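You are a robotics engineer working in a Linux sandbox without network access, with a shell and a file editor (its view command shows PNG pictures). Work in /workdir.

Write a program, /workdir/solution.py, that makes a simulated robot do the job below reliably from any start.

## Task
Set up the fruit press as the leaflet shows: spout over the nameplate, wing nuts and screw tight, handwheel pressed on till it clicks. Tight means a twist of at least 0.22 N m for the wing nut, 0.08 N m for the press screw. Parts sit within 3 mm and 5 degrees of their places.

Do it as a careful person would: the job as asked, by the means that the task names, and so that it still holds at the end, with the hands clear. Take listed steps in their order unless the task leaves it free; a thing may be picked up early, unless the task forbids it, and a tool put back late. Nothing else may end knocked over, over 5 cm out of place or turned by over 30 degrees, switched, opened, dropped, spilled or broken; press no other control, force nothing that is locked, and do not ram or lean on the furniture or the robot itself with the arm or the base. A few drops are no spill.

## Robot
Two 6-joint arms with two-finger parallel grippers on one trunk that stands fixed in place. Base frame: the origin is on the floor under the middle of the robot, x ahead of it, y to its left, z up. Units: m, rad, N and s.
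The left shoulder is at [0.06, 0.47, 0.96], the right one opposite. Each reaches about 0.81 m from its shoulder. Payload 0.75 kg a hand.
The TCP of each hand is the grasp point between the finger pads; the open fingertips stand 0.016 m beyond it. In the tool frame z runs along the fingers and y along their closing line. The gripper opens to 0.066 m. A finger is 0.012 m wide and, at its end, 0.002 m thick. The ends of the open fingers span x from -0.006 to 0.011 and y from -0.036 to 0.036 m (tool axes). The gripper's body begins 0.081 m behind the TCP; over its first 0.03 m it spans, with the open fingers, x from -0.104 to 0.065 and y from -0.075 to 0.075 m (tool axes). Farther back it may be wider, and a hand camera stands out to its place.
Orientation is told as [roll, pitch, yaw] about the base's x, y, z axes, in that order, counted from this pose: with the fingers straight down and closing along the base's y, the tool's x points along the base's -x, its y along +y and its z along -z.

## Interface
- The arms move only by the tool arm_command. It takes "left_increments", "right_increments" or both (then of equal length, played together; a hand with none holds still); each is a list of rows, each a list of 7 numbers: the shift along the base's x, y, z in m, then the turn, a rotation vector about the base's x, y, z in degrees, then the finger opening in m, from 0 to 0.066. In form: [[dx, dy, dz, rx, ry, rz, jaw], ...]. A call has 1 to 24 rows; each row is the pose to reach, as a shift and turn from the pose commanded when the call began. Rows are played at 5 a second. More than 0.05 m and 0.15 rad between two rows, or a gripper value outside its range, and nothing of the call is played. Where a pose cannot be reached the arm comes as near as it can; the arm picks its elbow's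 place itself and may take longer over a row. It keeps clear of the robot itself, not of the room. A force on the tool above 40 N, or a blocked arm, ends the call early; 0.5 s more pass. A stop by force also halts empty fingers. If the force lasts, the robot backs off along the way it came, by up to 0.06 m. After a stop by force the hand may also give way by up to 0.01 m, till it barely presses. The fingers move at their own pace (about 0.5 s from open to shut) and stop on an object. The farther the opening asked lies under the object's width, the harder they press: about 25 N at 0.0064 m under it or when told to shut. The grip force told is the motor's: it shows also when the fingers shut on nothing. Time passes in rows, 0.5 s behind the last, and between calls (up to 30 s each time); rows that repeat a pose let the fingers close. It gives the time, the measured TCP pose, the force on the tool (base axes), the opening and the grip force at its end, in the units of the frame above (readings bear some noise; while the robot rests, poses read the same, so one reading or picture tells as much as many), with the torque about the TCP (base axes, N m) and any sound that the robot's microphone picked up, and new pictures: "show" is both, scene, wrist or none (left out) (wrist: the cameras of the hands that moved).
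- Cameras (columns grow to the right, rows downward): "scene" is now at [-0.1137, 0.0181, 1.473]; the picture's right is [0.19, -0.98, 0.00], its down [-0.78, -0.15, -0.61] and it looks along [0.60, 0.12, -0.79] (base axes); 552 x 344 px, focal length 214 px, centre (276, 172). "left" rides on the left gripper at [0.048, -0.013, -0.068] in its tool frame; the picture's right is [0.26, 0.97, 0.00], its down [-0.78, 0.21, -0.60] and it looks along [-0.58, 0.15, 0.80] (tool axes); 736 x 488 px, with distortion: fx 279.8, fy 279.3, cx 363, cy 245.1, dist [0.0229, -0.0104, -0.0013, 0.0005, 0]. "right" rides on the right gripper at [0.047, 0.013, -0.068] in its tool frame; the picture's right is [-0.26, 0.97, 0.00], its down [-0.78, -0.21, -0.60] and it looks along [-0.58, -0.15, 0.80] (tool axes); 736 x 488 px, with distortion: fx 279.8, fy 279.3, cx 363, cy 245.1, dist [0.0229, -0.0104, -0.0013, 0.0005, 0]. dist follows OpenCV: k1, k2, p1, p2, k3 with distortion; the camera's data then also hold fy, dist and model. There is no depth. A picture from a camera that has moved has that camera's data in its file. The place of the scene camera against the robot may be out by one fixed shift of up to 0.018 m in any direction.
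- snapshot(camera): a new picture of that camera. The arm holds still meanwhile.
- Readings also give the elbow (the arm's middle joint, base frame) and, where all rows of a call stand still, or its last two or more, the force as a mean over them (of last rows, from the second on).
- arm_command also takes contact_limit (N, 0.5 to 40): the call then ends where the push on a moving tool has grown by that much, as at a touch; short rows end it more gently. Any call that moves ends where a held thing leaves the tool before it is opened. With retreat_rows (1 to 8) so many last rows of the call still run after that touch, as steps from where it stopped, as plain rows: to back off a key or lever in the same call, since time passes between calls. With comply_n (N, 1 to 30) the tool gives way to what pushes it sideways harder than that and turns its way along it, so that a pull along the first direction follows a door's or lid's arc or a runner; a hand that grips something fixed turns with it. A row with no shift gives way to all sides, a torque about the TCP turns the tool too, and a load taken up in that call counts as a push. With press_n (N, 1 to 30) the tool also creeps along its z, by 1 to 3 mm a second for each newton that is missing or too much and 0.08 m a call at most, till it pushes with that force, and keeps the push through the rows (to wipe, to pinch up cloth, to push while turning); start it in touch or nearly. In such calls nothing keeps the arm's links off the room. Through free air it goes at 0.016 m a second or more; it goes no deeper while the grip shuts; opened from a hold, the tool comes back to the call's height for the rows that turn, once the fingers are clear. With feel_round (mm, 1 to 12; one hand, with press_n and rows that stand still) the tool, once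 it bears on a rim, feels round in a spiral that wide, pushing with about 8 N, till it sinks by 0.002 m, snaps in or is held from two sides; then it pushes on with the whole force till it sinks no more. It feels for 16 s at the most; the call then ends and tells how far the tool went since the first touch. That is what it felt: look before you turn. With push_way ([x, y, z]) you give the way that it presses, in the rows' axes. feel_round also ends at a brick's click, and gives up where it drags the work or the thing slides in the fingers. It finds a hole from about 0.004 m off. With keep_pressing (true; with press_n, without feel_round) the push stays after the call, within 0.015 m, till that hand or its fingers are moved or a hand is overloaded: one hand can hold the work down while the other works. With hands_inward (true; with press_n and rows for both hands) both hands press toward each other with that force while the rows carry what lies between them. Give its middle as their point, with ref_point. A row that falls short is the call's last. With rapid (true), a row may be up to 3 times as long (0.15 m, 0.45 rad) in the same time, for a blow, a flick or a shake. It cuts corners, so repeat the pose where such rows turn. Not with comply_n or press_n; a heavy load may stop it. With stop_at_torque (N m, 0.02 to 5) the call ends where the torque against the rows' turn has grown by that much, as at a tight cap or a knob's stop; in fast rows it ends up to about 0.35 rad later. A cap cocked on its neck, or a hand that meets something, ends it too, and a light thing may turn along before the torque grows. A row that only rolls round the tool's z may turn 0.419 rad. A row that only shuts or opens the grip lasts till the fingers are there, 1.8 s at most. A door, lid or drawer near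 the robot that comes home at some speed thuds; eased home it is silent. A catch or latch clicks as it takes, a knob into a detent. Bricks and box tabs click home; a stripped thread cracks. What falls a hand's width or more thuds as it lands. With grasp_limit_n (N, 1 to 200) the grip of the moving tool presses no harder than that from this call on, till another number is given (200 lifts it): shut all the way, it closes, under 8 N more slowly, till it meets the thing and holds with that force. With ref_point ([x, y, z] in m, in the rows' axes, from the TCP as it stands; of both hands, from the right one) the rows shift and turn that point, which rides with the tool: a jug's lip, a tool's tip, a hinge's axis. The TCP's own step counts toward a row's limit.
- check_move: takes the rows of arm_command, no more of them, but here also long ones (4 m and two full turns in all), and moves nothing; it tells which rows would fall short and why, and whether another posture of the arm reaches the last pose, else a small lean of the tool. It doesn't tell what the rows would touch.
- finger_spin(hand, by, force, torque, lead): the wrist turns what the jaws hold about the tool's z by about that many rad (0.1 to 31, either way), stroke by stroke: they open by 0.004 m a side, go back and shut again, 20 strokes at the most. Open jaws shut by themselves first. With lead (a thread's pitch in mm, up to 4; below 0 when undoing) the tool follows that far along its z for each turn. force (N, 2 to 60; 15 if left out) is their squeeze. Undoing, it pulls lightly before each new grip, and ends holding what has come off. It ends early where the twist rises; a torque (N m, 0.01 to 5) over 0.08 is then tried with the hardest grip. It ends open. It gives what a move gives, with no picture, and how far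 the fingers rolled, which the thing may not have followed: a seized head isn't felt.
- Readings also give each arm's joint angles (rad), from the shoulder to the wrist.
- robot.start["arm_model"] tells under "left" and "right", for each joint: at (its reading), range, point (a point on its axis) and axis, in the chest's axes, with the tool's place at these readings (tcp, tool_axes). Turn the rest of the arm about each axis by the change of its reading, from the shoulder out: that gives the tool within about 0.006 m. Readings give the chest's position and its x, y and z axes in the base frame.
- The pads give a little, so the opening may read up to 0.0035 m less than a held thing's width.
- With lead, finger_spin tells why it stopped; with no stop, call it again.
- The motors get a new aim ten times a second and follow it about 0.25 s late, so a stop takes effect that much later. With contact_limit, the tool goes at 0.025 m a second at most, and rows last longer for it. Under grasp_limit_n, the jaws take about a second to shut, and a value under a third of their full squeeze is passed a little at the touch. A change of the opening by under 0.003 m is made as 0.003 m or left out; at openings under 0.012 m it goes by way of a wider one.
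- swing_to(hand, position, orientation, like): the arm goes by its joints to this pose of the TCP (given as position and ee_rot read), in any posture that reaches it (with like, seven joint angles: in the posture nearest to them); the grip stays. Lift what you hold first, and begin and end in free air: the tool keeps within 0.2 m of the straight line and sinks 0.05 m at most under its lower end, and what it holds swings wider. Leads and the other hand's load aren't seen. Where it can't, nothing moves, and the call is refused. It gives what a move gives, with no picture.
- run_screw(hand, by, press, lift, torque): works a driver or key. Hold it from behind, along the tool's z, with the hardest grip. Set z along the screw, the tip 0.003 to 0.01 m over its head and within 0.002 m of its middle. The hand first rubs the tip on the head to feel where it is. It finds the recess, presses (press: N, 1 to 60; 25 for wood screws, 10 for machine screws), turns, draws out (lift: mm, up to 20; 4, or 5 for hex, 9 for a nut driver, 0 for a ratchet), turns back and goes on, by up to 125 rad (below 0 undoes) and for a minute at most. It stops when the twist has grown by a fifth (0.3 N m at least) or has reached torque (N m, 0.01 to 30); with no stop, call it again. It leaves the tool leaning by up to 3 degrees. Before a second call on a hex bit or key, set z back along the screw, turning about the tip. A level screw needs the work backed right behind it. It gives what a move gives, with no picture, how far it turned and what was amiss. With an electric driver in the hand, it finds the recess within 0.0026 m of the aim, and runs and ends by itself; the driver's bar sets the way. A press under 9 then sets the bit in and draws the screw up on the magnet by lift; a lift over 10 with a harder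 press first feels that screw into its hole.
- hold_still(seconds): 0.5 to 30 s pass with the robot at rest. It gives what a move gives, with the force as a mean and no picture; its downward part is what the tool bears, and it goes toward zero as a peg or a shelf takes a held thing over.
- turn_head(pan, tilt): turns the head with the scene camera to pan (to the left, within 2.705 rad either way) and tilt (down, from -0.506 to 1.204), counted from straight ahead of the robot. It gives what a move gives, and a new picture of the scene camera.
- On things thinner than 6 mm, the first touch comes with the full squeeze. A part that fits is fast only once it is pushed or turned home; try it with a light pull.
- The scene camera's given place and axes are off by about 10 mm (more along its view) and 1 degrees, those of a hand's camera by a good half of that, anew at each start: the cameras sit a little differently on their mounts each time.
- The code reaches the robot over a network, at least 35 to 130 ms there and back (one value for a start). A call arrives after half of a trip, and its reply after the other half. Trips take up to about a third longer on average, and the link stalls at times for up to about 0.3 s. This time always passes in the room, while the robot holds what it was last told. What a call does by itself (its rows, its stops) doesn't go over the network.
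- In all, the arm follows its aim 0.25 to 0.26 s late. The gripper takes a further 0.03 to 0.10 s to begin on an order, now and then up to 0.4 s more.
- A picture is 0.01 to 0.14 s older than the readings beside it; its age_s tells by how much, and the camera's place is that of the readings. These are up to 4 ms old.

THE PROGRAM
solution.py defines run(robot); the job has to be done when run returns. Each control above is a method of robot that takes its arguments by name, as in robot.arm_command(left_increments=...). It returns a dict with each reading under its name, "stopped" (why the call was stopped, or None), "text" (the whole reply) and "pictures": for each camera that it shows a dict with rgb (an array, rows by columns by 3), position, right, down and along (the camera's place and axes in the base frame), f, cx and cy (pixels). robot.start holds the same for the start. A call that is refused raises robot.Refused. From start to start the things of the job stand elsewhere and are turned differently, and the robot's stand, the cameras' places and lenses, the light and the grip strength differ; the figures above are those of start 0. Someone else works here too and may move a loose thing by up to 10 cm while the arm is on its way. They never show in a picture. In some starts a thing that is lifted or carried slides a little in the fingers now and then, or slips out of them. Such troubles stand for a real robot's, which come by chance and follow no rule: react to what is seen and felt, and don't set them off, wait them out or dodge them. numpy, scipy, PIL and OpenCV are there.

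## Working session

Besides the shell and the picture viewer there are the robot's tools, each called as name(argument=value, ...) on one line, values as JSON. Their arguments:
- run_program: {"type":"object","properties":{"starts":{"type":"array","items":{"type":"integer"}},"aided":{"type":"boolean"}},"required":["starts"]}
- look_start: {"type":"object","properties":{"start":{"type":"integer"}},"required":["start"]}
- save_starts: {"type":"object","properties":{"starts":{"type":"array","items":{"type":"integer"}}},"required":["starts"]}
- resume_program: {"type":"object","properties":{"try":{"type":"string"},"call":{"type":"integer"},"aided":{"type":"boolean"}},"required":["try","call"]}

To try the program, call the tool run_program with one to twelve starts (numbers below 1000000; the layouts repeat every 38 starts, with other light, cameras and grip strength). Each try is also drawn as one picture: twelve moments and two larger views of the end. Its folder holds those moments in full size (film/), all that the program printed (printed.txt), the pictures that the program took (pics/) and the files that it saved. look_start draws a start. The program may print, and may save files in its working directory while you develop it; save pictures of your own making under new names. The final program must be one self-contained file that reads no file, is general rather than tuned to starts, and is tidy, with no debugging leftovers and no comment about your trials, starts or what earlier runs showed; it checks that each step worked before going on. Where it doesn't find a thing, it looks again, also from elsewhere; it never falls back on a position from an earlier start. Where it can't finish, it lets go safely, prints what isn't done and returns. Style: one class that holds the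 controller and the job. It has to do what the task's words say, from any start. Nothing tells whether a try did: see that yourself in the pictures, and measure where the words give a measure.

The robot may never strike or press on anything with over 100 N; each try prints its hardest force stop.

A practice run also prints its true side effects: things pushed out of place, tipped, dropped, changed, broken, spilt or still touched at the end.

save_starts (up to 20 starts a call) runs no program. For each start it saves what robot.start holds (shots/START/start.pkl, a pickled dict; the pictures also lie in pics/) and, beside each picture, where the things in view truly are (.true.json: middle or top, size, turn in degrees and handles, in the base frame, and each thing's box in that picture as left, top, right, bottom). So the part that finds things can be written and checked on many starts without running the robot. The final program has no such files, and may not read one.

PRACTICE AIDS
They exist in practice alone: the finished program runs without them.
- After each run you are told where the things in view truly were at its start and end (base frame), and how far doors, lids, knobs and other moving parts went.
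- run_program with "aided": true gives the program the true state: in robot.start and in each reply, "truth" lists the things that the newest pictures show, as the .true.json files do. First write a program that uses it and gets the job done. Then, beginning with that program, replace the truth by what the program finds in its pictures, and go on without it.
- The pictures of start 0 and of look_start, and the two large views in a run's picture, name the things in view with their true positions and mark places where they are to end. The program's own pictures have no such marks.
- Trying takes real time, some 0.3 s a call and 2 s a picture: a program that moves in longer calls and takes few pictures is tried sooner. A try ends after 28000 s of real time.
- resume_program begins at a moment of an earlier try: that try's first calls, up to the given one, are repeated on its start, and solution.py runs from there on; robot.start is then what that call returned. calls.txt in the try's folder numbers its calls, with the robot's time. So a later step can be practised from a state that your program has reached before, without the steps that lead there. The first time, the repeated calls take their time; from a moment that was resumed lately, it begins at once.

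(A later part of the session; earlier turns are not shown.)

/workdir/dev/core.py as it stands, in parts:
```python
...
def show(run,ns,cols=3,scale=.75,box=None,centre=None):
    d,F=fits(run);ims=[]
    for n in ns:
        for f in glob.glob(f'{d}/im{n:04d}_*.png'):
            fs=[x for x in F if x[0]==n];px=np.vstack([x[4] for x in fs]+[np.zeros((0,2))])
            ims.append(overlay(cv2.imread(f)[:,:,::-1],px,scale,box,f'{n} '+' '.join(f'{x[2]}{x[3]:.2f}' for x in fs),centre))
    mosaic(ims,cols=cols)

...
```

```bash
cd /workdir; cat src/f_tow.py src/g_job.py
```

```text
    # ------------------------------------------------------------ drawing the base within reach

    def span(self, point, hands=HANDS):
        return min(np.hypot(*(point - SHOULDER[hand])[:2]) for hand in hands)

    def nearest(self, point):
        return min(HANDS, key=lambda hand: self.span(point, [hand]))

    def out_of_reach(self, base):
        """By how much the worst of the studs and the middle is too far for an upright hand."""
        return max(self.span(apply(base, [side, 0, 0])) for side in (-0.1, 0.0, 0.1)) - UPRIGHT_REACH

    def overhang(self, base):
        """By how much the base stands too far to the front."""
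        front = base[0, 3] - np.abs(base[0, :2]) @ (0.129, 0.079)
        return max(PLATFORM[0] + 0.015 - front, self.table[0][0] + 0.065 - base[0, 3])

    def next_pull(self, base, goal):
        """The post that has the farther way to go, and the next stretch of that way."""
        ways = {side: apply(goal, [side, 0, 0]) - apply(base, [side, 0, 0]) for side in (-0.1, 0.1)}
        side = max(ways, key=lambda key: (self.span(apply(base, [key, 0, 0])) < 0.73, np.linalg.norm(ways[key])))
        return side, ways[side] * [1, 1, 0] * min(1, 0.07 / (np.linalg.norm(ways[side]) + 1e-9))

    def towed(self, base, side, way):
        """The poses that the base passes as one post is drawn along a way."""
        poses, count = [base], int(np.linalg.norm(way) / 0.02) + 1
        for _ in range(count):
            turn = side * (poses[-1][:3, 1] @ way) / count / (0.12**2 + side**2)
            poses.append(at(*way / count) @ poses[-1] @ at(side, yaw=turn) @ at(-side))
        return poses[1:]

    def tow_way(self, goal):
        """The poses that the base passes on its way to a goal."""
        poses = [self.where["base"]]
        while len(poses) < 80 and np.linalg.norm(self.next_pull(poses[-1], goal)[1]) > 0.008:
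            poses += self.towed(poses[-1], *self.next_pull(poses[-1], goal))
        return poses

    def in_way(self, poses):
        """The things that the base would come near in passing these poses."""
        backs, names = np.array([inverse(pose)[:2] for pose in poses]), []
        for name in [name for name in self.where if name != "base"]:
            rim = backs[..., :3] @ apply(self.where[name], PARTS[name].footprint).T + backs[..., 3:]
            gaps = np.linalg.norm(np.maximum(np.abs(rim) - [[0.129], [0.079]], 0), axis=1).min(1)
            if gaps.min() < min(0.015, gaps[0] - 0.003):
                names.append(name)
        return names

    def boxed_in(self, goal):
        """The things that could hardly be taken any more with the base at the goal."""
        base, names = apply(goal, PARTS["base"].shape.cloud), []
        for name in ORDER:
            if np.linalg.norm(offset(goal, self.where[name])[:2]) < 0.22:
                poses, every = self.alike(name, self.where[name]), list(itertools.product(HANDS, range(len(PARTS[name].grasps))))
                before, after = (min([np.inf] + [hold.cost for hold in self.holds(name, poses, 0.03, points, every, True).values()])
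                                 for points in (self.obstacles(name), np.vstack([self.obstacles(name, "base"), base])))
                if after > max(before + 1, 2.5):
                    names.append(name)
        return names

    def plan_tow(self):
        """The place for the base that takes the least work."""
        base, best, options = self.where["base"], Record(cost=np.inf), []
        for x, y, yaw in itertools.product(np.arange(0.28, 0.56, 0.015), np.arange(-0.2, 0.26, 0.015), np.arange(-10, 11) * PI / 18):
            goal = at(x, y, TABLE, yaw_of(base) + yaw)
            if self.overhang(goal) < 0 and self.out_of_reach(goal) < -0.01:
                ways = [np.linalg.norm(apply(goal, [side, 0, 0]) - apply(base, [side, 0, 0])) for side in (-0.1, 0.1)]
                lopsided = max(self.span(goal[:3, 3], [hand]) - span for hand, span in zip(HANDS, (0.62, 0.58)))
                options.append((0.5 * sum(ways) + 6 * max(lopsided, 0) + 0.1 * goal[0, 0] ** 2, goal))
        for cost, goal in sorted(options, key=lambda option: option[0]):
            if cost > best.cost:
                break
            poses = self.tow_way(goal)
            if np.linalg.norm(offset(poses[-1], goal)[:2]) < 0.01 and max(map(self.overhang, poses)) < 0.012:
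                cost += sum({"holder": np.inf, "pan": 0.3}.get(name, 0.15) for name in self.in_way(poses))
                best = min(best, Record(cost=cost, goal=goal), key=lambda option: option.cost)
        need(best.cost < np.inf, "there is no place within reach for the base")
        return best.goal

    def plan_pull(self, side, way):
        """The hand and the tool pose that hold a post best over a stretch."""
        base, options = self.where["base"], []
        cloud = PARTS["base"].shape.cloud
        cloud = cloud[(np.hypot(cloud[:, 0] - side, cloud[:, 1]) > 0.01) | (cloud[:, 2] > 0.13)]
        loose, end = self.obstacles("base"), self.towed(base, side, way)[-1]
        for hand, height, turn, lean in itertools.product(HANDS, (0.075, 0.1), np.arange(-3, 4) * 0.35, (0.85, 1.0, 1.15, 1.3)):
            spot = apply(base, [side, 0, height])
            pose = pointing(spot, self.bearing(hand, spot) + turn, lean) @ at(-0.002, 0, 0.01)
            stations = (pose @ at(z=-0.06), pose, at(*way) @ pose)
            cost = max(self.strain(hand, station, 0.0) for station in stations) + 0.3 * abs(turn) + 10 * height
            options.append((cost, hand, stations))
        for cost, hand, stations in sorted(options, key=lambda option: option[0]):
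            if cost < np.inf and all(
                    min(self.clearance(station, 0.05, np.vstack([loose, apply(place, cloud)])), self.headroom(station, 0.05)) > 0.008
                    for station, place in zip(stations, (base, base, end))):
                return hand, inverse(base) @ stations[1]
        return None, None

    def drag(self, hand, way):
        """Draws what the hand holds along the table, leading the soft arm a little more with each move."""
        goal = at(*way) @ self.tool(hand)
        for _ in range(14):
            miss, now = offset(self.tool(hand), goal), self.measured(hand)
            left = miss[:3] @ unit(way)
            if left < 0.006 or self.width(hand) < 0.01 or np.linalg.norm(self.force(hand)) > 32:
                break
            miss[:3] -= unit(way) * max(left - 0.02, 0)
            lead = backward(hand, moved(now, miss)) - backward(hand, now)
            self.push(hand, offset(self.aim[hand], forward(hand, backward(hand, self.aim[hand]) + lead)))
        self.push(hand, offset(self.aim[hand], self.resting(hand, backward(hand, self.measured(hand)))))

    def pull(self, side, way):
        """Takes the base by a post, draws that along a way, and sees where the base has got to."""
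        hand, grip = self.plan_pull(side, way)
        need(hand, "there is no way to hold a post of the base")
        self.stand_by(hand)
        self.jaw[hand] = 0.05
        self.travel(hand, self.where["base"] @ grip @ at(z=-0.06))
        view = self.picture(hand)
        need(self.sight(hand, view, "base").good, "the base is not where it was")
        self.check_neighbours(hand, view, "base")
        self.settle(hand, self.where["base"] @ grip @ at(z=-0.04), 2 * FAIR, 1)
        self.settle(hand, self.where["base"] @ grip, 2 * FAIR, 2)
        self.set_jaw(hand, 0.0)
        start = self.tool(hand)
        self.drag(hand, way)
        drawn = offset(start, self.tool(hand))[:3] * [1, 1, 0]
        self.log('PULLED', hand, side, way, drawn, self.width(hand))
        poses = self.towed(self.where["base"], side, drawn)[::-1] + [self.where["base"]]
        self.set_jaw(hand, 0.05)
        self.nudge(hand, offset(self.tool(hand), self.tool(hand) @ at(z=-0.06)))
        need(self.sight_among(hand, self.picture(hand), "base", poses, [0.008, 0.01, 0.0005, 0.002, 0.002, 0.08]),
             "the base is not where it should have got to")

    def tow(self):
        """Clears the way and draws the empty base to where upright hands reach all of it."""
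        self.find_missing()
        if self.out_of_reach(self.where["base"]) < 0 and self.overhang(self.where["base"]) < 0.01:
            return
        goal = self.plan_tow()
        self.log('TOW', mm(offset(self.where['base'], goal)))
        for name in self.boxed_in(goal):
            self.fetch(name, [], 0, self.tow_way(goal))
        for _ in range(25):
            self.find_missing()
            side, way = self.next_pull(self.where["base"], goal)
            if self.out_of_reach(self.where["base"]) < 0 and np.linalg.norm(way) < 0.025:
                return
            poses = self.tow_way(goal)
            for name in self.in_way(poses)[:1]:
                need(name != "holder", "the holder stands in the base's way")
                self.fetch(name, [], 0, poses)
                break
            else:
                self.pull(side, way)
        need(False, "the base does not get within reach")

    # ------------------------------------------------------------ the steps of the job

    def place_of(self, name):
        """Where a part belongs on the press."""
        place = self.where["base"] @ at(self.studs.get(name, 0.0), 0, PARTS[name].seat)
        if name in MATES:
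            mate, height, share = MATES[name]
            place[:2, 3] += share * (apply(self.where[mate], [0, 0, height]) - place[:3, 3])[:2]
        return place

    def look_round(self, hand, names):
        """Takes a picture, to see how the load is held and where these parts are; gives their fits."""
        view = self.picture(hand)
        if self.held[hand]:
            need(self.check_hold(hand, view).score > 0.4, f"the {self.held[hand].name} is not held as it should be")
        return [(self.sight_press if name in ["base"] + self.fitted else self.sight)(hand, view, name) for name in names]

    def guides(self, name):
        """The parts that show the way to a part's place."""
        mates = [MATES[name][0]] if name in MATES else []
        return ["base"] + [other for other in ("pan", "beam") if other in self.fitted + mates and other not in mates][-1:] + mates

    def press(self, hand, force, rows, **options):
        """Pushes straight down with a force."""
        self.call("arm_command", **{hand + "_increments": [[0.0] * 6 + [float(self.jaw[hand])]] * rows},
                  press_n=force, push_way=[0.0, 0.0, -1.0], **options)
        self.lose_aim(hand)

    def bring(self, name):
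        """Fetches a part; gives the hand that holds it and the turn that it is to have in its place."""
        spec, taken = PARTS[name], [self.studs[other] for other in self.fitted if other in self.studs]
        studs = [stud for stud in STUDS if stud not in taken] if name.startswith("nut") else [0.0]
        period = 0 if name in THREADS else spec.period
        goals = [pose for stud in studs for pose in self.alike(name, self.where["base"] @ at(stud, 0, spec.seat + spec.proud), period)]
        carry = self.fetch(name, goals, spec.entry - spec.proud + 0.012)
        goal = inverse(self.where["base"]) @ carry.goal
        if name.startswith("nut"):
            self.studs[name] = min(studs, key=lambda stud: abs(stud - goal[0, 3]))
        return carry.hand, rot_z(yaw_of(goal) - (wrap(yaw_of(goal), period) if period else 0))

    def lower(self, hand, name, turn):
        """Lines the held part up over its place and lowers it, feeling round where it catches."""
        def goal(height):
            return raised(self.place_of(name) @ turn @ inverse(self.held[hand].pose), height)

        spec, scores = PARTS[name], []
        self.look_round(hand, [])
        self.travel(hand, self.standoff(hand, goal(0), spec.entry + 0.03))
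        for height in (0.014, 0.004):
            scores += [fit.score for fit in self.look_round(hand, self.guides(name)) if fit.count]
            need(max(scores, default=1) > 0.4, "the press is not where it was")
            self.descend(hand, goal(spec.entry + height))
        self.settle(hand, goal(spec.entry + 0.004))
        for _ in range(3):
            self.descend(hand, goal(max(spec.proud, spec.entry - 0.012)), 0.005)
            if self.force(hand)[2] < 6 and self.descend(hand, goal(spec.proud + 0.004), 0.01) < 0.003:
                self.descend(hand, goal(-0.002), 0.005)
            self.look_round(hand, [])
            if offset(goal(spec.proud), self.tool(hand))[2] < 0.0035:
                return
            self.press(hand, 8, 2, feel_round=4)
            self.loosen(0.002)
            self.look_round(hand, self.guides(name))
        need(False, f"the {name} does not go into its place")

    def seated(self, hand, name, proud):
        """Looks whether a part sits in its place, at most so proud; in doubt, from other sides too."""
        seen, spot = False, self.where[name][:3, 3]
        for turn in (None, 0.0, 0.7, -0.7):
            if turn is not None and not self.look_at(hand, spot, 0.2, turn, 0.3):
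                continue
            fit = self.look_round(hand, self.guides(name) + [name])[-1]
            if fit.good and fit.count >= 25:
                seen, miss, tilt = True, between(self.place_of(name), self.where[name]), tilt_of(self.where[name])
                yaw = wrap(miss[5], PARTS[name].period) if name in ("pan", "beam") else 0.0
                self.log('SEATED', name, mm(miss), np.degrees(tilt))
                if np.hypot(*miss[:2]) < 0.0027 and miss[2] < proud + 0.0027 and max(tilt, abs(yaw)) < 0.075:
                    return True
        if not seen:
            self.lose(name, spot)
        return False

    def put_on(self, name):
        """Puts a part in its place, and checks it there."""
        proud = 0.0 if name == "bag" else 1.3 * PARTS[name].proud
        if not (self.on_press(name) and self.seated(self.nearest(self.where[name][:3, 3]), name, proud)):
            hand, turn = self.bring(name)
            self.clicked = False
            self.lower(hand, name, turn)
            self.let_go(hand)
            self.rise(hand, 0.06)
            self.loosen(0.0005)
            need(self.seated(hand, name, proud), f"the {name} does not sit in its place")
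        self.fitted.append(name)

    def twist(self, hand):
        """The torque that resists a clockwise roll of the downward tool."""
        return self.reading[hand + "_ft_torque"][2]

    def upright_grip(self, hand, name, wrist):
        """The tool straight above a nut or the screw and flat on its sides, with the wrist near this angle."""
        thread = THREADS[name]
        spot = apply(self.where[name], [0, 0, thread.height])
        tips = max(spot[2], self.where["beam"][2, 3] + thread.floor)
        pose = pointing((*spot[:2], tips + 0.017), yaw_of(self.where[name]) + thread.turn)
        return pose @ rot_z(round((wrist - self.angles_for(hand, pose)[5]) / thread.flats) * thread.flats)

    def stroke(self, hand, thread, proud):
        """Rolls the wrist on to the end of its range, or till the torque is there: slowly near the seat, and by small
        steps for a while after any resistance."""
        wary, near = 0, self.joints(hand)[5] + (proud - 0.0012) / thread.pitch * 2 * PI
        for _ in range(120):
            left, free = np.array([HIGHEST[5] - 0.35, near]) - self.joints(hand)[5]
            wary = 10 if self.twist(hand) > 0.14 else wary - 1
            if self.twist(hand) >= thread.torque or left < (-0.3 if wary > 0 else 0.05):
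                return
            if wary > 0:
                self.play(hand, [self.aim[hand] @ rot_z(0.03)] * 3)
                self.log('more', self.twist(hand), self.joints(hand)[5], backward(hand, self.aim[hand])[5])
            elif not self.roll(hand, min(left, max(free, thread.creep)), 0.14 if free > 0.5 else 0.05, stop_at_torque=0.12):
                wary = 4

    def sight_turned(self, hand, name, turned):
        """Looks at a nut or the screw after a stroke, which it may have followed only in part."""
        thread, view = THREADS[name], self.picture(hand)
        self.loosen(0.0003)
        self.sight_press(hand, view, "beam")
        pose = self.where[name] @ at(z=-thread.pitch * turned / (2 * PI), yaw=-turned)
        poses = [pose @ rot_z(slip) for slip in np.arange(0, thread.flats, 0.09)]
        need(self.sight_among(hand, view, name, poses, [0.001] * 3 + [0.02, 0.02, 0.12]), f"the {name} is not on its thread")
        return (inverse(self.where["beam"]) @ self.where[name])[2, 3] - PARTS[name].seat + PARTS["beam"].seat

    def tighten(self, name):
        """Turns a nut or the screw down, stroke by stroke, till it is in its seat and takes the torque."""
        hand, thread, turned = self.nearest(self.where[name][:3, 3]), THREADS[name], 0.0
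        first = LOWEST[5] + 0.1 + thread.flats / 2
        self.stand_by(hand)
        self.jaw[hand] = 0.054
        self.travel(hand, self.standoff(hand, self.upright_grip(hand, name, first), 0.045))
        self.look_round(hand, ["base"])
        proud = self.sight_turned(hand, name, 0.0)
        self.settle(hand, raised(self.upright_grip(hand, name, self.joints(hand)[5]), 0.025), FAIR, 2)
        self.descend(hand, self.upright_grip(hand, name, self.joints(hand)[5]))
        for _ in range(30):
            grip = self.upright_grip(hand, name, self.joints(hand)[5])
            if not self.settle(hand, grip, LOOSE, 3):
                need(self.settle(hand, grip, 2 * LOOSE, 3), f"the hand does not come to rest at the {name}")
            self.set_jaw(hand, 0.0)
            need(self.width(hand) > EMPTY, f"the {name} is not between the fingers")
            start = self.joints(hand)[5]
            self.stroke(hand, thread, proud)
            tight, turned = self.twist(hand) >= thread.torque, self.joints(hand)[5] - start
            self.log('STROKE', round(turned, 2), self.twist(hand), round(proud * 1e3, 1), self.force(hand), self.width(hand))
            self.roll(hand, 0.0, 0.1)
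            self.set_jaw(hand, 0.054)
            if not tight:
                self.roll(hand, -((self.joints(hand)[5] - LOWEST[5] - 0.1) // thread.flats) * thread.flats, 0.4)
            proud = self.sight_turned(hand, name, turned)
            if tight:
                self.rise(hand, 0.06)
                need(self.seated(hand, name, 0.0), f"the {name} binds short of its seat")
                return
        need(False, f"the {name} does not get tight")

    def click_home(self):
        """Presses on the handwheel's hub with the shut fingertips, harder and harder, till it clicks."""
        def goal(height):
            hub = apply(self.where["wheel"], [0, 0, 0.0184 + height])
            return pointing(hub, self.bearing(hand, hub)) @ at(-0.004, 0, -0.017)

        hand = self.nearest(self.where["wheel"][:3, 3])
        if not self.clicked:
            self.stand_by(hand)
            self.travel(hand, self.standoff(hand, goal(0), 0.04))
            need(self.look_round(hand, ["base", "beam", "wheel"])[-1].good, "the handwheel is not where it was")
            self.set_jaw(hand, 0.0)
            self.settle(hand, goal(0.008), FAIR, 4)
            self.descend(hand, goal(-0.003), 0.004)
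            for force in (12, 20, 26, 30):
                if not self.clicked:
                    self.press(hand, force, 10)
            for _ in range(8):
                if not self.clicked and self.force(hand)[2] < 35:
                    self.nudge(hand, np.r_[0, 0, -0.005, 0, 0, 0], learn=1.0)
            self.rise(hand, 0.05)
            self.set_jaw(hand, OPEN)
        need(self.clicked, "the handwheel does not click")
        need(self.seated(hand, "wheel", 0.0), "the handwheel does not sit in its place")

    # ------------------------------------------------------------ the whole job

    def free_hand(self, hand):
        """After a mishap: takes the strain off a hand, and lays its load back or notes it as lost."""
        load = self.held[hand]
        self.push(hand, offset(self.aim[hand], self.resting(hand, backward(hand, self.measured(hand)))))
        if load and self.width(hand) < EMPTY:
            spot, self.held[hand] = (self.tool(hand) @ load.pose)[:3, 3], None
            if load.source[2, 3] > TABLE + 0.025 and np.hypot(*(spot - load.source[:3, 3])[:2]) < 0.01:
                self.note(load.name, load.source, [0.002, 0.002, 0.003, 0.03, 0.03, 0.1])
            else:
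                self.lose(load.name, spot)
            load = None
        if not load:
            self.set_jaw(hand, min(self.width(hand) + 0.02, OPEN))
        if self.tool(hand)[2, 3] < 1.0:
            self.rise(hand, max(0.05, PARTS[load.name].entry + 0.01) if load else 0.05)
        if load:
            self.set_down(hand, load.source)

    def find_press(self):
        """Looks whether the base has been shifted, and moves what stands on it along."""
        before = self.where["base"]
        hand, doubt = self.nearest(before[:3, 3]), [0.006, 0.006, 0.0004, 0.002, 0.002, 0.05]
        for turn in (0.0, 0.8, -0.8):
            if self.look_at(hand, apply(before, [0, 0, 0.06]), 0.33, turn, 0.4):
                view = self.picture(hand)
                if self.sight(hand, view, "base", 0.68).good or self.sight_among(hand, view, "base", [before], doubt):
                    break
                if self.search(hand, view, "base", before[:3, 3], 0.2):
                    self.note("base", min(self.alike("base", self.where["base"]), key=lambda pose: abs(between(before, pose)[5])), doubt)
                    self.sight(hand, view, "base")
                    break
        for name in [name for name in self.fitted if name in self.where]:
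            self.note(name, self.where["base"] @ inverse(before) @ self.where[name], [0.001] * 3 + [0.01, 0.01, 0.03])

    def attempt(self, title, action, tries):
        """Tries a step, clearing up after each mishap; tells whether it worked."""
        for count in range(tries):
            try:
                if count:
                    self.clear_up()
                action()
                self.mark(title.split()[-1] + title[0])
                return True
            except (RuntimeError, self.robot.Refused, np.linalg.LinAlgError) as trouble:
                print(f"{title}: {trouble}")
                self.log('TROUBLE', title, trouble)
        return False

    def clear_up(self):
        for hand in HANDS:
            if self.held[hand] or np.linalg.norm(offset(self.measured(hand), PARKED[hand])[:3]) > 0.08:
                self.free_hand(hand)
        if "base" in self.where:
            self.find_press()

    def withdraw(self):
        """Ends with empty hands, clear of everything."""
        for hand in HANDS:
            if self.held[hand]:
                self.free_hand(hand)
            self.park(hand)

    def steps(self):
        yield "find the parts", self.survey
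        yield "draw the base within reach", self.tow
        yield "find the nameplate", self.face_base
        for name in ORDER:
            yield f"put on the {name}", functools.partial(self.put_on, name)
            if name in THREADS:
                yield f"tighten the {name}", functools.partial(self.tighten, name)
        yield "press the handwheel home", self.click_home

    def work(self, skip=0):
        steps = list(self.steps())[skip:]
        while steps and self.attempt(*steps[0], 6):
            steps.pop(0)
        self.attempt("withdraw", self.withdraw, 3)
        print("Not done: " + "; ".join(title for title, _ in steps) if steps else "The fruit press is set up.")


def run(robot):
    FruitPress(robot).work()
```

```bash
cd /workdir; cat dev/core.py dev/harness.py dev/ed.py dev/sum.py dev/t6.py dev/two.sh; cat solution.py
```

```text
import sys,os;sys.path.insert(0,'/workdir/dev')
from harness import *
import glob
exec(compile(''.join(open(f).read() for f in sorted(glob.glob('/workdir/src/*.py'))),'/workdir/dev/all.py','exec'))
open('/workdir/dev/all.py','w').write(''.join(open(f).read() for f in sorted(glob.glob('/workdir/src/*.py'))))
def pose_of(t):
    T=at(*t['centre'][:2],TABLE,np.radians(t['yaw']))
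    if t['name']=='juice pan': T=T@at(0,.015)
    if t['name']=='press screw': T=at(*t['centre'],np.radians(t['yaw']+180))@rot_y(np.radians(79))@at(z=-.032)
    return T
def truth_poses(s):
    from lays import lay
    out={}
    for t in lay(s%38):
        if t['name'] not in NAMES: continue
        n=NAMES[t['name']];n=n if n!='nut' else 'nut2' if 'nut1' in out else 'nut1';T=at(*t['centre'][:2],TABLE,np.radians(t['yaw']))
        if n=='pan': T=T@at(0,.015)
        if n=='screw': T=at(*t['centre'],np.radians(t['yaw']+180))@rot_y(np.radians(79))@at(z=-.032)
        out[n]=T
    return out
def mm(v): return np.round(np.r_[np.asarray(v)[:3]*1e3,np.degrees(np.asarray(v)[3:])],1)
class Dev(FruitPress):
    "keeps overlays of the fits, and checkpoints"
    base_n=0;verbose=True
    def log(s,*a):
        with open('dev.txt','a') as f: print(s.robot.n+s.base_n,*a,file=f)
    def picture(s,hand):
        v=super().picture(hand);v.n=s.robot.n;v.hand=hand;return v
    def keep(s,hand,view,name,fit):
        px=visible_edges(view,PARTS[name].shape,fit.pose,s.screens(hand,name))[2]
        with open('fits.pkl','ab') as f: pickle.dump((getattr(view,'n',0),hand,name,fit.score,px),f)
    def sight(s,hand,view,name,*a,**k):
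        before=offset(s.tool(hand),s.where[name]);f=super().sight(hand,view,name,*a,**k);s.keep(hand,view,name,f)
        f.count and s.log('sight',hand,name,round(f.score,2),f.count,round(f.surprise,1),f.good,mm(offset(s.tool(hand),s.where[name])-before)[:3]);return f
    def check_hold(s,hand,view):
        b=s.held[hand].pose;f=super().check_hold(hand,view);s.keep(hand,view,s.held[hand].name,f)
        s.log('hold',s.held[hand].name,round(f.score,2),f.count,mm(between(b,s.held[hand].pose)),'w',s.width(hand));return f
    def settle(s,hand,goal,*a,**k):
        n=s.robot.n;b=mm(offset(goal,s.tool(hand)));r=super().settle(hand,goal,*a,**k);s.log('settle',r,s.robot.n-n,b,'->',mm(offset(goal,s.tool(hand))));return r
    def descend(s,hand,goal,*a,**k):
        n=s.robot.n;r=super().descend(hand,goal,*a,**k);s.log('descend',s.robot.n-n,mm(offset(goal,s.tool(hand))),s.force(hand));return r
    def call(s,name,**k):
        r=super().call(name,**k)
        if r.get('stopped') or r.get('heard') or 'out of reach' in r['text']: s.log('STOP',[l[:110] for l in r['text'].split('\n') if not l.startswith(('left_','right_','clock','chest','head','right j','left j'))])
        return r
    def plan_carry(s,name,*a,**k):
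        t=time.time();c=super().plan_carry(name,*a,**k)
        if c.cost<np.inf: s.log('PLAN',name,c.hand,'last' if c.last else c.goal[:2,3].round(2),round(c.cost,2),'lean',np.degrees(c.way.lean).round(),'drawback',c.way.drawback,round(time.time()-t,1),'s')
        return c
    def true_note(s,name):
        T=s.reading.get('truth') or [];b=[t for t in T if t['name']=='press base']
        if not b: return ''
        B=pose_of(b[0]);return [(mm(between(B,pose_of({**t,'name':t['name'].replace('press screw','')})))[[0,1,5]].tolist(),t['centre'][2],t['tilt']) for t in T if NAMES.get(t['name'])==name.rstrip('12') and t['centre'][2]>.775]
    def mark(s,tag):
        n=s.robot.n+s.base_n;s.log('MARK',tag,s.reading['clock'],s.true_note(tag[:-1]));pickle.dump({k:v for k,v in s.__dict__.items() if k!='robot'},open(f'state_{tag}.pkl','wb'))
        open(f'state_{tag}.n','w').write(str(n))
def resume(robot,run,tag,cls=Dev):
    d=glob.glob(f'/workdir/runs/{run}*')[0];s=cls.__new__(cls);s.__dict__.update(pickle.load(open(f'{d}/state_{tag}.pkl','rb')));s.robot=Logger(robot);s.base_n=int(open(f'{d}/state_{tag}.n').read());return s
def fits(run):
    d=glob.glob(f'/workdir/runs/{run}*')[0];out=[]
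    with open(d+'/fits.pkl','rb') as f:
        try:
            while 1: out.append(pickle.load(f))
        except EOFError: pass
    return d,out
def show(run,ns,cols=3,scale=.75,box=None,centre=None):
    d,F=fits(run);ims=[]
    for n in ns:
        for f in glob.glob(f'{d}/im{n:04d}_*.png'):
            fs=[x for x in F if x[0]==n];px=np.vstack([x[4] for x in fs]+[np.zeros((0,2))])
            ims.append(overlay(cv2.imread(f)[:,:,::-1],px,scale,box,f'{n} '+' '.join(f'{x[2]}{x[3]:.2f}' for x in fs),centre))
    mosaic(ims,cols=cols)

def hull_of(P):
    c=np.vstack([apply(p,PARTS[n].footprint)[:,:2] for n,p in P.items()]);return np.maximum(c.min(0)-.03,[PLATFORM[0]+.01,-9]),np.minimum(c.max(0)+.03,[c[:,0].min()+.40,9])
def replay(run,tag,cls=None,until=10**9):
    "offline: a program state at a mark, fed with the logged replies"
    os.chdir('/tmp');r=Replay(run,until);d=r.d;cls=cls or Quiet;s=cls.__new__(cls);s.__dict__.update(pickle.load(open(f'{d}/state_{tag}.pkl','rb')));s.base_n=0;s.robot=r;r.n=int(open(f'{d}/state_{tag}.n').read());return s
class Quiet(Dev):
    def log(s,*a): s.verbose and print(s.robot.n,*a)
    def keep(s,*a): pass
    def mark(s,*a): pass
import pickle,cv2,numpy as np,time,traceback
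np.set_printoptions(precision=4,suppress=True,linewidth=170)
class Logger:
    "robot proxy: logs all calls for offline replay"
    def __init__(s,robot):
        s._r=robot;s.Refused=robot.Refused;s.start=robot.start;s.log=[];s.truth={};s._f=open('log.pkl','wb');s.n=-1;s._note('start',{},robot.start)
    def _note(s,name,kw,r):
        s.n+=1;r=dict(r);pics=r.get('pictures') or {}
        for c,p in pics.items(): cv2.imwrite(f'im{s.n:04d}_{c}.png',p['rgb'][:,:,::-1])
        r['pictures']={c:{k:v for k,v in p.items() if k!='rgb'} for c,p in pics.items()}
        pickle.dump((name,kw,r),s._f);s._f.flush()
    def __getattr__(s,name):
        def f(**kw):
            r=getattr(s._r,name)(**kw);s._note(name,kw,r);return r
        return f
def readlog(run):
    import glob
    d=glob.glob(f'/workdir/runs/{run}*')[0];L=[]
    with open(d+'/log.pkl','rb') as f:
        try:
            while 1: L.append(pickle.load(f))
        except EOFError: pass
    return d,L
def withpics(d,L,n):
    r=dict(L[n][2]);r['pictures']={c:{**p,'rgb':cv2.imread(f'{d}/im{n:04d}_{c}.png')[:,:,::-1].copy()} for c,p in r['pictures'].items()};return r
class End(BaseException): pass
class Replay:
    class Refused(Exception): pass
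    def __init__(s,run,until=10**9): s.d,s.L=readlog(run);s.n=0;s.until=until;s.start=withpics(s.d,s.L,0)
    def __getattr__(s,name):
        def f(**kw):
            s.n+=1
            if s.n>=len(s.L) or s.n>s.until: raise End()
            if s.L[s.n][0]!=name: print('DIVERGED at',s.n,name,s.L[s.n][0]);raise End()
            return withpics(s.d,s.L,s.n)
        return f
NAMES={'press base':'base','juice pan':'pan','slatted basket':'basket','apple pulp bag':'bag','pressing plate':'plate','thrust block':'block','press beam':'beam','wing nut':'nut','press screw':'screw','handwheel':'wheel','screw holder':'holder'}
def mosaic(ims,out='/workdir/dev/v.png',cols=3):
    H=max(i.shape[0] for i in ims);W=max(i.shape[1] for i in ims)
    ims=[cv2.copyMakeBorder(i,0,H-i.shape[0],0,W-i.shape[1],cv2.BORDER_CONSTANT) for i in ims]
    while len(ims)%cols: ims.append(ims[0]*0)
    cv2.imwrite(out,np.vstack([np.hstack(ims[i:i+cols]) for i in range(0,len(ims),cols)]))
def overlay(rgb,pixels,scale=2,box=None,label='',centre=None):
    im=cv2.resize(rgb[:,:,::-1],None,fx=scale,fy=scale,interpolation=cv2.INTER_CUBIC)
    for u in pixels: cv2.circle(im,tuple(((u+.5)*scale*8-4).astype(int)),7,(0,255,0),-1,cv2.LINE_AA,3)
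    if box:
        c=np.array(centre)*scale if centre is not None else (pixels.min(0)+pixels.max(0))/2*scale if len(pixels) else np.array([300,200])
        im=cv2.getRectSubPix(im,box,tuple(map(float,c)))
    im=cv2.rotate(im,cv2.ROTATE_180);cv2.putText(im,str(label),(3,14),0,.5,(0,255,255),1);return im
def sub(p,a,b,n=1):
    p='/workdir/src/'+p+'.py';s=open(p).read();assert s.count(a)>=1,(p,a);assert n==0 or s.count(a)==n,(p,a,s.count(a));open(p,'w').write(s.replace(a,b))
def func(p,name,new):
    import re
    p='/workdir/src/'+p+'.py';s=open(p).read();m=re.search(r'^( *)def '+name+r'\(.*?(?=^\1def |^\1# ---|^def |^\S|\Z)',s,re.S|re.M) if False else None
    L=s.split('\n');i=[k for k,l in enumerate(L) if l.lstrip().startswith('def '+name+'(')];assert len(i)==1,(p,name,i);i=i[0];ind=len(L[i])-len(L[i].lstrip());j=i+1
    while j<len(L) and (not L[j].strip() or len(L[j])-len(L[j].lstrip())>ind): j+=1
    while not L[j-1].strip(): j-=1
    open(p,'w').write('\n'.join(L[:i]+new.strip('\n').split('\n')+L[j:]))
import sys,glob,re
for d in sorted(glob.glob(f'/workdir/runs/{sys.argv[1]}_*'),key=lambda d:int(d.split('start')[1])):
    S=int(d.split('start')[1]);L=open(d+'/dev.txt').read().split('\n');out=[]
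    for l in L:
        if ' TROUBLE ' in l: out.append(l.replace(' TROUBLE ',':').replace('put on the ','').strip())
        if 'heard' in l and 'snap' not in l: out.append(l.split()[0]+':'+re.search(r"heard: [^']*",l).group(0))
    M=[l.split() for l in L if ' MARK ' in l]
    print(S,f'(L{S%38})',M[-1][0] if M else '',M[-2][2] if len(M)>1 else '','|',' ; '.join(out))
import sys; sys.path.insert(0,'/workdir/dev')
from core import *
from exp import draw_plan
for S in (list(range(38)) if len(sys.argv)<3 else eval(sys.argv[2]))[int(sys.argv[1])::2]:
  st=pickle.load(open(f'/workdir/shots/{S}/start.pkl','rb'));s=FruitPress(Record(start=st))
  P=truth_poses(S)
  if S==25: P['nut2']=at(.559,-.082,TABLE,2.2)
  if S==26: P['nut2']=at(.52,.554,TABLE,-2.16)
  s.table=hull_of(P)
  for n,p in P.items(): s.note(n,p,[.001]*6)
  t=time.time();print(S,end=' ');studs=[-.1,.1]
  goal=s.plan_tow();poses=s.tow_way(goal)
  print('tow',mm(offset(s.where['base'],goal))[[0,1,5]].astype(int),end=' ')
  box=s.boxed_in(goal)
  for name in box+[n for n in s.in_way(poses) if n not in box]:
      c=s.plan_carry(name,[],0,poses)
      if c.cost==np.inf: print(name,'STUCK',end=' ');continue
      print(f'{name}{"#"*(name in box)}>{c.cost:.1f}',end=' ');s.where[name]=c.goal
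  for k in range(20):
      if s.out_of_reach(s.where['base'])<0 and np.linalg.norm(s.next_pull(s.where['base'],goal)[1])<.025: break
      side,way=s.next_pull(s.where['base'],goal);h,g=s.plan_pull(side,way);print(h[0] if h else 'X',end='');s.where['base']=s.towed(s.where['base'],side,way)[-1]
  draw_plan(S,P,s,Record(poses=poses));print(' |',end=' ')
  for name in ORDER:
    spec=PARTS[name];o=''
    for k in range(3):
      c=s.plan_carry(name,[q for x in (studs if name[:3]=='nut' else [0]) for q in s.alike(name,s.where['base']@at(x,0,spec.seat+spec.proud),0 if name in THREADS else None)],spec.entry-spec.proud+.012)
      if c.cost==np.inf: o+='FAIL';break
      o+=f'{c.hand[0]}{c.cost:.1f}'+('*' if c.way.drawback>.5 else '')+('' if c.last else '>');s.where[name]=c.goal
      if c.last: break
    if len(o)>4 or o=='FAIL' or c.cost>2.6: print(name,o,end=' ')
    if name[:3]=='nut':
      x=min(studs,key=lambda x:np.linalg.norm(apply(s.where['base'],[x,0,0])-s.where[name][:3,3]));studs.remove(x);s.studs[name]=x
    s.where[name]=s.place_of(name)
  print(flush=True)
export OMP_NUM_THREADS=1 OPENBLAS_NUM_THREADS=1; cd /workdir/dev; (python3 $1 0 $2 > /tmp/o1 2>&1 & python3 $1 1 $2 >/tmp/o2 2>&1; wait); cat /tmp/o1 /tmp/o2
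import sys; sys.path.insert(0,'/workdir/dev')
from core import *
def run(robot):
    Dev(Logger(robot)).work()
```

```bash
cd /workdir; python3 dev/sum.py 038; echo; tail -60 runs/038_start152/dev.txt | cut -c1-200
```

```text
152 (L0) 149 partsf | 61:draw the base within reach the base is not where it was ; 116:draw the base within reach the base is not where it was ; 124:draw the base within reach the base is not where it was ; 132:draw the base within reach the base is not where it was ; 140:draw the base within reach the base is not where it was ; 148:draw the base within reach the base is not where it was
154 (L2) 108 partsf | 57:draw the base within reach the base is not where it was ; 67:draw the base within reach the base is not where it was ; 77:draw the base within reach the base is not where it was ; 87:draw the base within reach the base is not where it was ; 97:draw the base within reach the base is not where it was ; 107:draw the base within reach the base is not where it was
156 (L4) 453 panp | 227:basket the basket does not sit in its place ; 272:basket not found: basket ; 317:basket not found: basket ; 362:basket not found: basket ; 407:basket not found: basket ; 452:basket not found: basket
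157 (L5) 399 nameplatef | 192:pan the pan is not held as it should be ; 226:pan the pan is not held as it should be ; 260:pan the pan is not held as it should be ; 299:pan the pan is not held as it should be ; 347:pan the pan is not held as it should be ; 380:pan the pan is not held as it should be
158 (L6) 873 homep | 
159 (L7) 898 homep | 75:find the parts not found: basket
160 (L8) 725 nut2t | 156:heard: thud ; 156:basket the arm was stopped on its way ; 291:heard: thud ; 291:block the arm was stopped on its way ; 702:screw there is no way to carry the screw ; 708:screw there is no way to carry the screw ; 712:screw there is no way to carry the screw ; 716:screw there is no way to carry the screw ; 720:screw there is no way to carry the screw ; 724:screw there is no way to carry the screw
161 (L9) 944 homep | 138:pan the hand was stopped ; 158:pan the hand was stopped ; 452:nut1 the hand was stopped
162 (L10) 395 nameplatef | 66:draw the base within reach the arm was stopped on its way ; 183:pan the pan is not held as it should be ; 218:pan the arm was stopped on its way ; 262:pan not found: pan ; 306:pan not found: pan ; 350:pan not found: pan ; 394:pan not found: pan
163 (L11) 358 nameplatef | 169:pan the pan does not sit in its place ; 209:pan not found: pan ; 246:pan not found: pan ; 283:pan not found: pan ; 320:pan not found: pan ; 357:pan not found: pan
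164 (L12) 332 nameplatef | 131:pan the pan is not held as it should be ; 187:pan not found: pan ; 223:pan not found: pan ; 259:pan not found: pan ; 295:pan not found: pan ; 331:pan not found: pan
165 (L13) 889 homep | 

27 sight right holder 0.95 105 1.9 True [-0.1 -1.5 -0.8]
27 sight right bag 0.99 101 1.4 True [ 0.1  0.9 -0. ]
27 sight right wheel 0.95 128 0.8 True [-0.1 -0.   0.4]
27 sight right screw 0.64 117 0.9 False [0. 0. 0.]
27 search right basket 0.37 [ 0.508 -0.032]
29 sight right base 0.89 257 2.7 True [-1.4 -2.2 -0.6]
29 sight right pan 0.35 26 0.4 False [0. 0. 0.]
29 sight right bag 0.87 105 2.6 True [ 0.5  1.1 -1. ]
29 search right basket 1.25 [ 0.673 -0.112]
29 MARK partsf 49.9 []
29 TOW [-153.7   -7.9   -0.3    0.    -0.1  -40. ]
29 PLAN beam left [0.46 0.43] 1.24 lean 0.0 drawback 0.0 3.3 s
32 sight left beam 0.94 147 4.3 True [ 2.7 -1.9  5.9]
34 sight left beam 0.94 145 1.6 True [ 0.1 -0.3  0.9]
35 settle True 1 [ 1.7  0.2  8.1 -0.1 -0.1 -0.2] -> [ 1.1  0.  -0.5  0.1 -0.1 -0.4]
40 descend 5 [ 0.6 -0.5  0.5 -0.1  0.1 -0.1] [-1.5 -0.5  1.4]
40 settle True 0 [ 0.6 -0.5  0.5 -0.1  0.1 -0.1] -> [ 0.6 -0.5  0.5 -0.1  0.1 -0.1]
43 hold beam 0.92 142 [ 0.3 -0.1  0.7 -0.2 -0.1 -0. ] w 0.0319
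46 hold beam 0.96 142 [ 0.   0.  -0.1 -0.   0.   0. ] w 0.0319
51 descend 5 [-0.2 -0.6 -1.1  0.  -0.  -0. ] [-2.2  0.6 -1.2]
55 descend 4 [ 1.  -0.4 14.5 -0.1 -0.2  0.2] [-6.3 -0.7  8.8]
59 sight left beam 0.94 145 0.9 True [-1.  -0.   0.6]
61 sight left base 0.27 180 2.2 False [0. 0. 0.]
61 TROUBLE draw the base within reach the base is not where it was
67 sight left base 0.87 414 3.8 True [ 1.  -3.8 -1.9]
67 TOW [-156.1   -5.7   -0.2    0.    -0.2  -40. ]
70 sight right base 0.93 300 2.7 True [1.5 0.8 1. ]
71 settle True 1 [-15.5 -10.   11.3  -0.1   0.4   0.1] -> [-1.5 -1.5  5.1  1.8 -0.5  1. ]
72 settle True 1 [-29.2 -13.3  31.4   1.8  -0.5   1. ] -> [ 0.8  0.6  1.2  0.2 -0.2 -0.5]
80 PULLED right -0.1 [-0.0694  0.009  -0.    ] [-0.0836  0.0185 -0.    ] 0.0145
83 sight right base 0.9 255 0.9 True [ 3.7 -1.4  0.3]
85 sight right base 0.91 296 0.8 True [-0.4  0.  -0.2]
86 settle True 1 [-17.6  -1.7  10.6   0.2   0.1   0. ] -> [-0.1 -0.8  1.8  0.7  0.5  0.6]
87 settle True 1 [-33.3  -6.2  23.4   0.7   0.5   0.6] -> [0.3 0.7 0.4 0.3 0.  0.5]
95 PULLED right -0.1 [-0.0698  0.0052 -0.    ] [-0.0864  0.0134 -0.    ] 0.015
98 sight right base 0.85 294 0.8 True [6.2 0.4 0.3]
101 sight right base 0.81 310 1.5 True [-0.6  0.4  0.2]
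102 settle True 1 [  2.  -16.7  12.4  -0.3  -0.1   0.3] -> [-0.5 -1.1  4.  -0.5 -1.  -0.4]
103 settle True 1 [  3.2 -34.5  25.6  -0.5  -1.   -0.4] -> [-0.7  0.1  0.1  0.1 -0.7 -0.2]
110 PULLED right -0.1 [-0.0529 -0.0045 -0.    ] [-0.0597 -0.0029 -0.    ] 0.0132
113 sight right base 0.87 306 0.6 True [ 0.6 -2.2  0.1]
116 sight left base 0.37 252 2.6 False [0. 0. 0.]
116 TROUBLE draw the base within reach the base is not where it was
122 sight left base 0.9 370 4.4 True [ 1.7  3.1 -4.6]
122 TOW [-3.  10.8  0.2 -0.  -0.1 10. ]
124 sight left base 0.37 230 3.1 False [0. 0. 0.]
124 TROUBLE draw the base within reach the base is not where it was
130 sight left base 0.92 348 2.6 True [ 0.7  1.  -2.5]
130 TOW [-3.5 10.9  0.4 -0.  -0.1 10. ]
132 sight left base 0.44 230 3.8 False [0. 0. 0.]
132 TROUBLE draw the base within reach the base is not where it was
138 sight left base 0.92 342 1.6 True [ 0.5  0.5 -1.5]
138 TOW [-3.8 11.   0.5  0.  -0.1 10. ]
140 sight left base 0.46 244 3.9 False [0. 0. 0.]
140 TROUBLE draw the base within reach the base is not where it was
146 sight left base 0.92 339 1.2 True [ 0.4  0.2 -1.1]
146 TOW [-3.9 11.1  0.5  0.  -0.1 10. ]
148 sight left base 0.39 240 4.1 False [0. 0. 0.]
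148 TROUBLE draw the base within reach the base is not where it was
149 MARK withdraww 249.1 []
```

```bash
cd /workdir; tail -50 runs/038_start154/dev.txt | cut -c1-200
```

```text
23 sight right nut2 0.37 100 0.2 False [0. 0. 0.]
23 sight right screw 0.49 134 1.4 False [0. 0. 0.]
25 sight right base 0.6 30 2.0 False [0. 0. 0.]
25 sight right basket 0.44 102 1.3 False [0. 0. 0.]
25 sight right beam 0.02 15 0.1 False [0. 0. 0.]
25 sight right holder 0.36 106 1.5 False [0. 0. 0.]
25 sight right bag 0.96 105 3.1 True [ 3.2  2.4 -0.9]
25 sight right wheel 0.28 32 0.7 False [0. 0. 0.]
25 sight right nut2 0.32 99 0.5 False [0. 0. 0.]
27 sight right base 0.58 115 1.9 False [0. 0. 0.]
27 sight right basket 0.3 104 1.1 False [0. 0. 0.]
27 sight right holder 0.2 24 0.4 False [0. 0. 0.]
27 sight right bag 0.91 103 4.1 True [ 2.9  3.7 -0.8]
27 sight right nut2 0.33 112 1.9 False [0. 0. 0.]
27 MARK partsf 47.6 []
27 TOW [-157.     3.2    0.2    0.1   -0.2  -20. ]
27 PLAN beam left [0.53 0.22] 1.1 lean 0.0 drawback 0.0 1.9 s
30 sight left beam 0.92 148 2.2 True [-1.2 -1.2  2. ]
32 sight left beam 0.95 147 1.3 True [-0.3 -0.4  0.2]
33 settle True 1 [ 1.  -0.2  9.6 -0.3 -0.1 -0.1] -> [ 1.4 -0.6  1.2 -0.3 -0.1 -0. ]
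37 descend 4 [-0.2  0.3  0.1 -0.   0.  -0.1] [0.  0.8 0.9]
37 settle True 0 [-0.2  0.3  0.1 -0.   0.  -0.1] -> [-0.2  0.3  0.1 -0.   0.  -0.1]
40 hold beam 0.9 144 [ 0.5 -0.1 -0.2 -0.4 -1.   0. ] w 0.032
42 hold beam 0.93 144 [ 0.1  0.  -0.1  0.1 -0.   0. ] w 0.032
45 descend 3 [-0.7 -0.7  0.6  0.1  0.2  0.1] [-5.3  3.4 -1.2]
50 descend 5 [ 0.2 -0.2 10.1 -0.  -0.  -0. ] [ 0.4 -0.5 10.4]
54 sight left beam 0.98 147 1.4 True [-0.1  0.3 -1.4]
57 sight right base 0.23 162 2.8 False [0. 0. 0.]
57 TROUBLE draw the base within reach the base is not where it was
64 sight left base 0.85 411 1.0 True [-0.  -0.1  0.3]
64 TOW [-157.     3.3    0.2    0.1   -0.3  -20. ]
67 sight right base 0.23 161 2.8 False [0. 0. 0.]
67 TROUBLE draw the base within reach the base is not where it was
74 sight left base 0.86 413 1.1 True [ 0.3 -0.2  0. ]
74 TOW [-157.     3.3    0.2    0.1   -0.3  -20. ]
77 sight right base 0.23 159 2.8 False [0. 0. 0.]
77 TROUBLE draw the base within reach the base is not where it was
84 sight left base 0.87 414 0.8 True [-0.2  0.1  0. ]
84 TOW [-157.     3.3    0.2    0.1   -0.3  -20. ]
87 sight right base 0.22 160 2.9 False [0. 0. 0.]
87 TROUBLE draw the base within reach the base is not where it was
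94 sight left base 0.87 413 0.8 True [ 0.  -0.1  0.1]
94 TOW [-157.     3.3    0.2    0.1   -0.3  -20. ]
97 sight right base 0.23 159 2.8 False [0. 0. 0.]
97 TROUBLE draw the base within reach the base is not where it was
104 sight left base 0.88 412 0.5 True [0.  0.1 0. ]
104 TOW [-157.     3.3    0.2    0.1   -0.3  -20. ]
107 sight right base 0.22 159 2.8 False [0. 0. 0.]
107 TROUBLE draw the base within reach the base is not where it was
108 MARK withdraww 234.6 []
```

```bash
cd /workdir/dev; python3 -c "
from core import *
show('038_start152',[61,116,122],3,.75);import shutil;shutil.copy('v.png','v1.png')
show('038_start154',[57,64,54,25,23,27],3,.75)
a=cv2.imread('v1.png');b=cv2.imread('v.png');cv2.imwrite('v.png',np.vstack([a,b]))
"; head -50 ../runs/038_start154/dev.txt | cut -c1-150
```

```text
4 search left base 1.61 [0.502 0.018]
4 search left pan 1.6 [0.516 0.337]
4 search left basket 1.34 [ 0.406 -0.222]
4 search left plate 1.48 [0.331 0.402]
4 search left block 1.87 [0.329 0.306]
4 search left beam 0.44 [0.293 0.047]
4 search left holder 0.0 
4 search left bag 0.77 [ 0.583 -0.062]
4 search left wheel 0.29 [ 0.284 -0.054]
4 search left nut1 1.56 [0.335 0.207]
4 search left nut2 0.52 [0.303 0.007]
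4 search left screw 0.16 [0.502 0.154]
6 sight left base 0.86 356 0.9 True [-0.7  0.1  0.3]
6 sight left pan 0.86 255 1.0 True [ 0.1 -0.   0.1]
6 sight left basket 0.8 57 2.4 True [ 0.4  0.5 -0.5]
6 search left beam 0.0 
6 search left holder 0.0 
6 search left bag 1.08 [0.84  0.108]
6 search left wheel 0.0 
6 search left nut2 0.0 
6 search left screw 0.0 
8 sight left base 0.81 411 1.0 True [ 0.5 -0.5  0.4]
8 sight left pan 0.93 62 1.3 True [-0.8 -0.1  0.3]
8 sight left plate 0.91 141 0.6 True [ 0.1 -0.4  0.2]
8 sight left block 0.99 106 0.5 True [ 0.2 -0.   0.1]
8 sight left nut1 0.97 102 0.5 True [-0.   0.2 -0. ]
8 search left beam 1.9 [0.291 0.035]
8 search left holder 0.0 
8 search left bag 0.0 
8 search left wheel 1.38 [ 0.278 -0.28 ]
8 search left nut2 0.0 
8 search left screw 0.36 [0.468 0.158]
10 sight left pan 0.81 251 2.3 True [-2.4  1.8 -1.8]
10 sight left plate 0.93 144 1.0 True [ 0.3 -0.5  0.5]
10 sight left block 0.99 106 0.9 True [ 0.1 -0.2  0.2]
10 sight left beam 0.91 160 1.8 True [0.4 0.1 0.7]
10 sight left nut1 0.93 96 0.6 True [ 0.  -0.1  0.2]
10 search left holder 0.4 [0.457 0.708]
10 search left bag 1.47 [0.327 0.41 ]
10 search left wheel 0.0 
10 search left nut2 0.0 
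10 search left screw 0.73 [0.383 0.208]
12 sight left base 0.77 108 1.5 True [-0.2  0.1 -0.8]
12 sight left pan 0.8 239 1.3 True [-0.2  1.   0.4]
12 sight left plate 0.96 121 1.1 True [ 0.5 -0.1  0.1]
12 sight left block 0.95 106 0.5 True [ 0.  -0.1 -0.1]
12 sight left beam 1.0 24 0.2 True [-0.1 -0.  -0. ]
12 sight left nut1 0.9 98 0.4 True [-0.  0. -0.]
12 search left holder 0.41 [0.507 0.322]
12 search left bag 1.31 [0.326 0.407]
```

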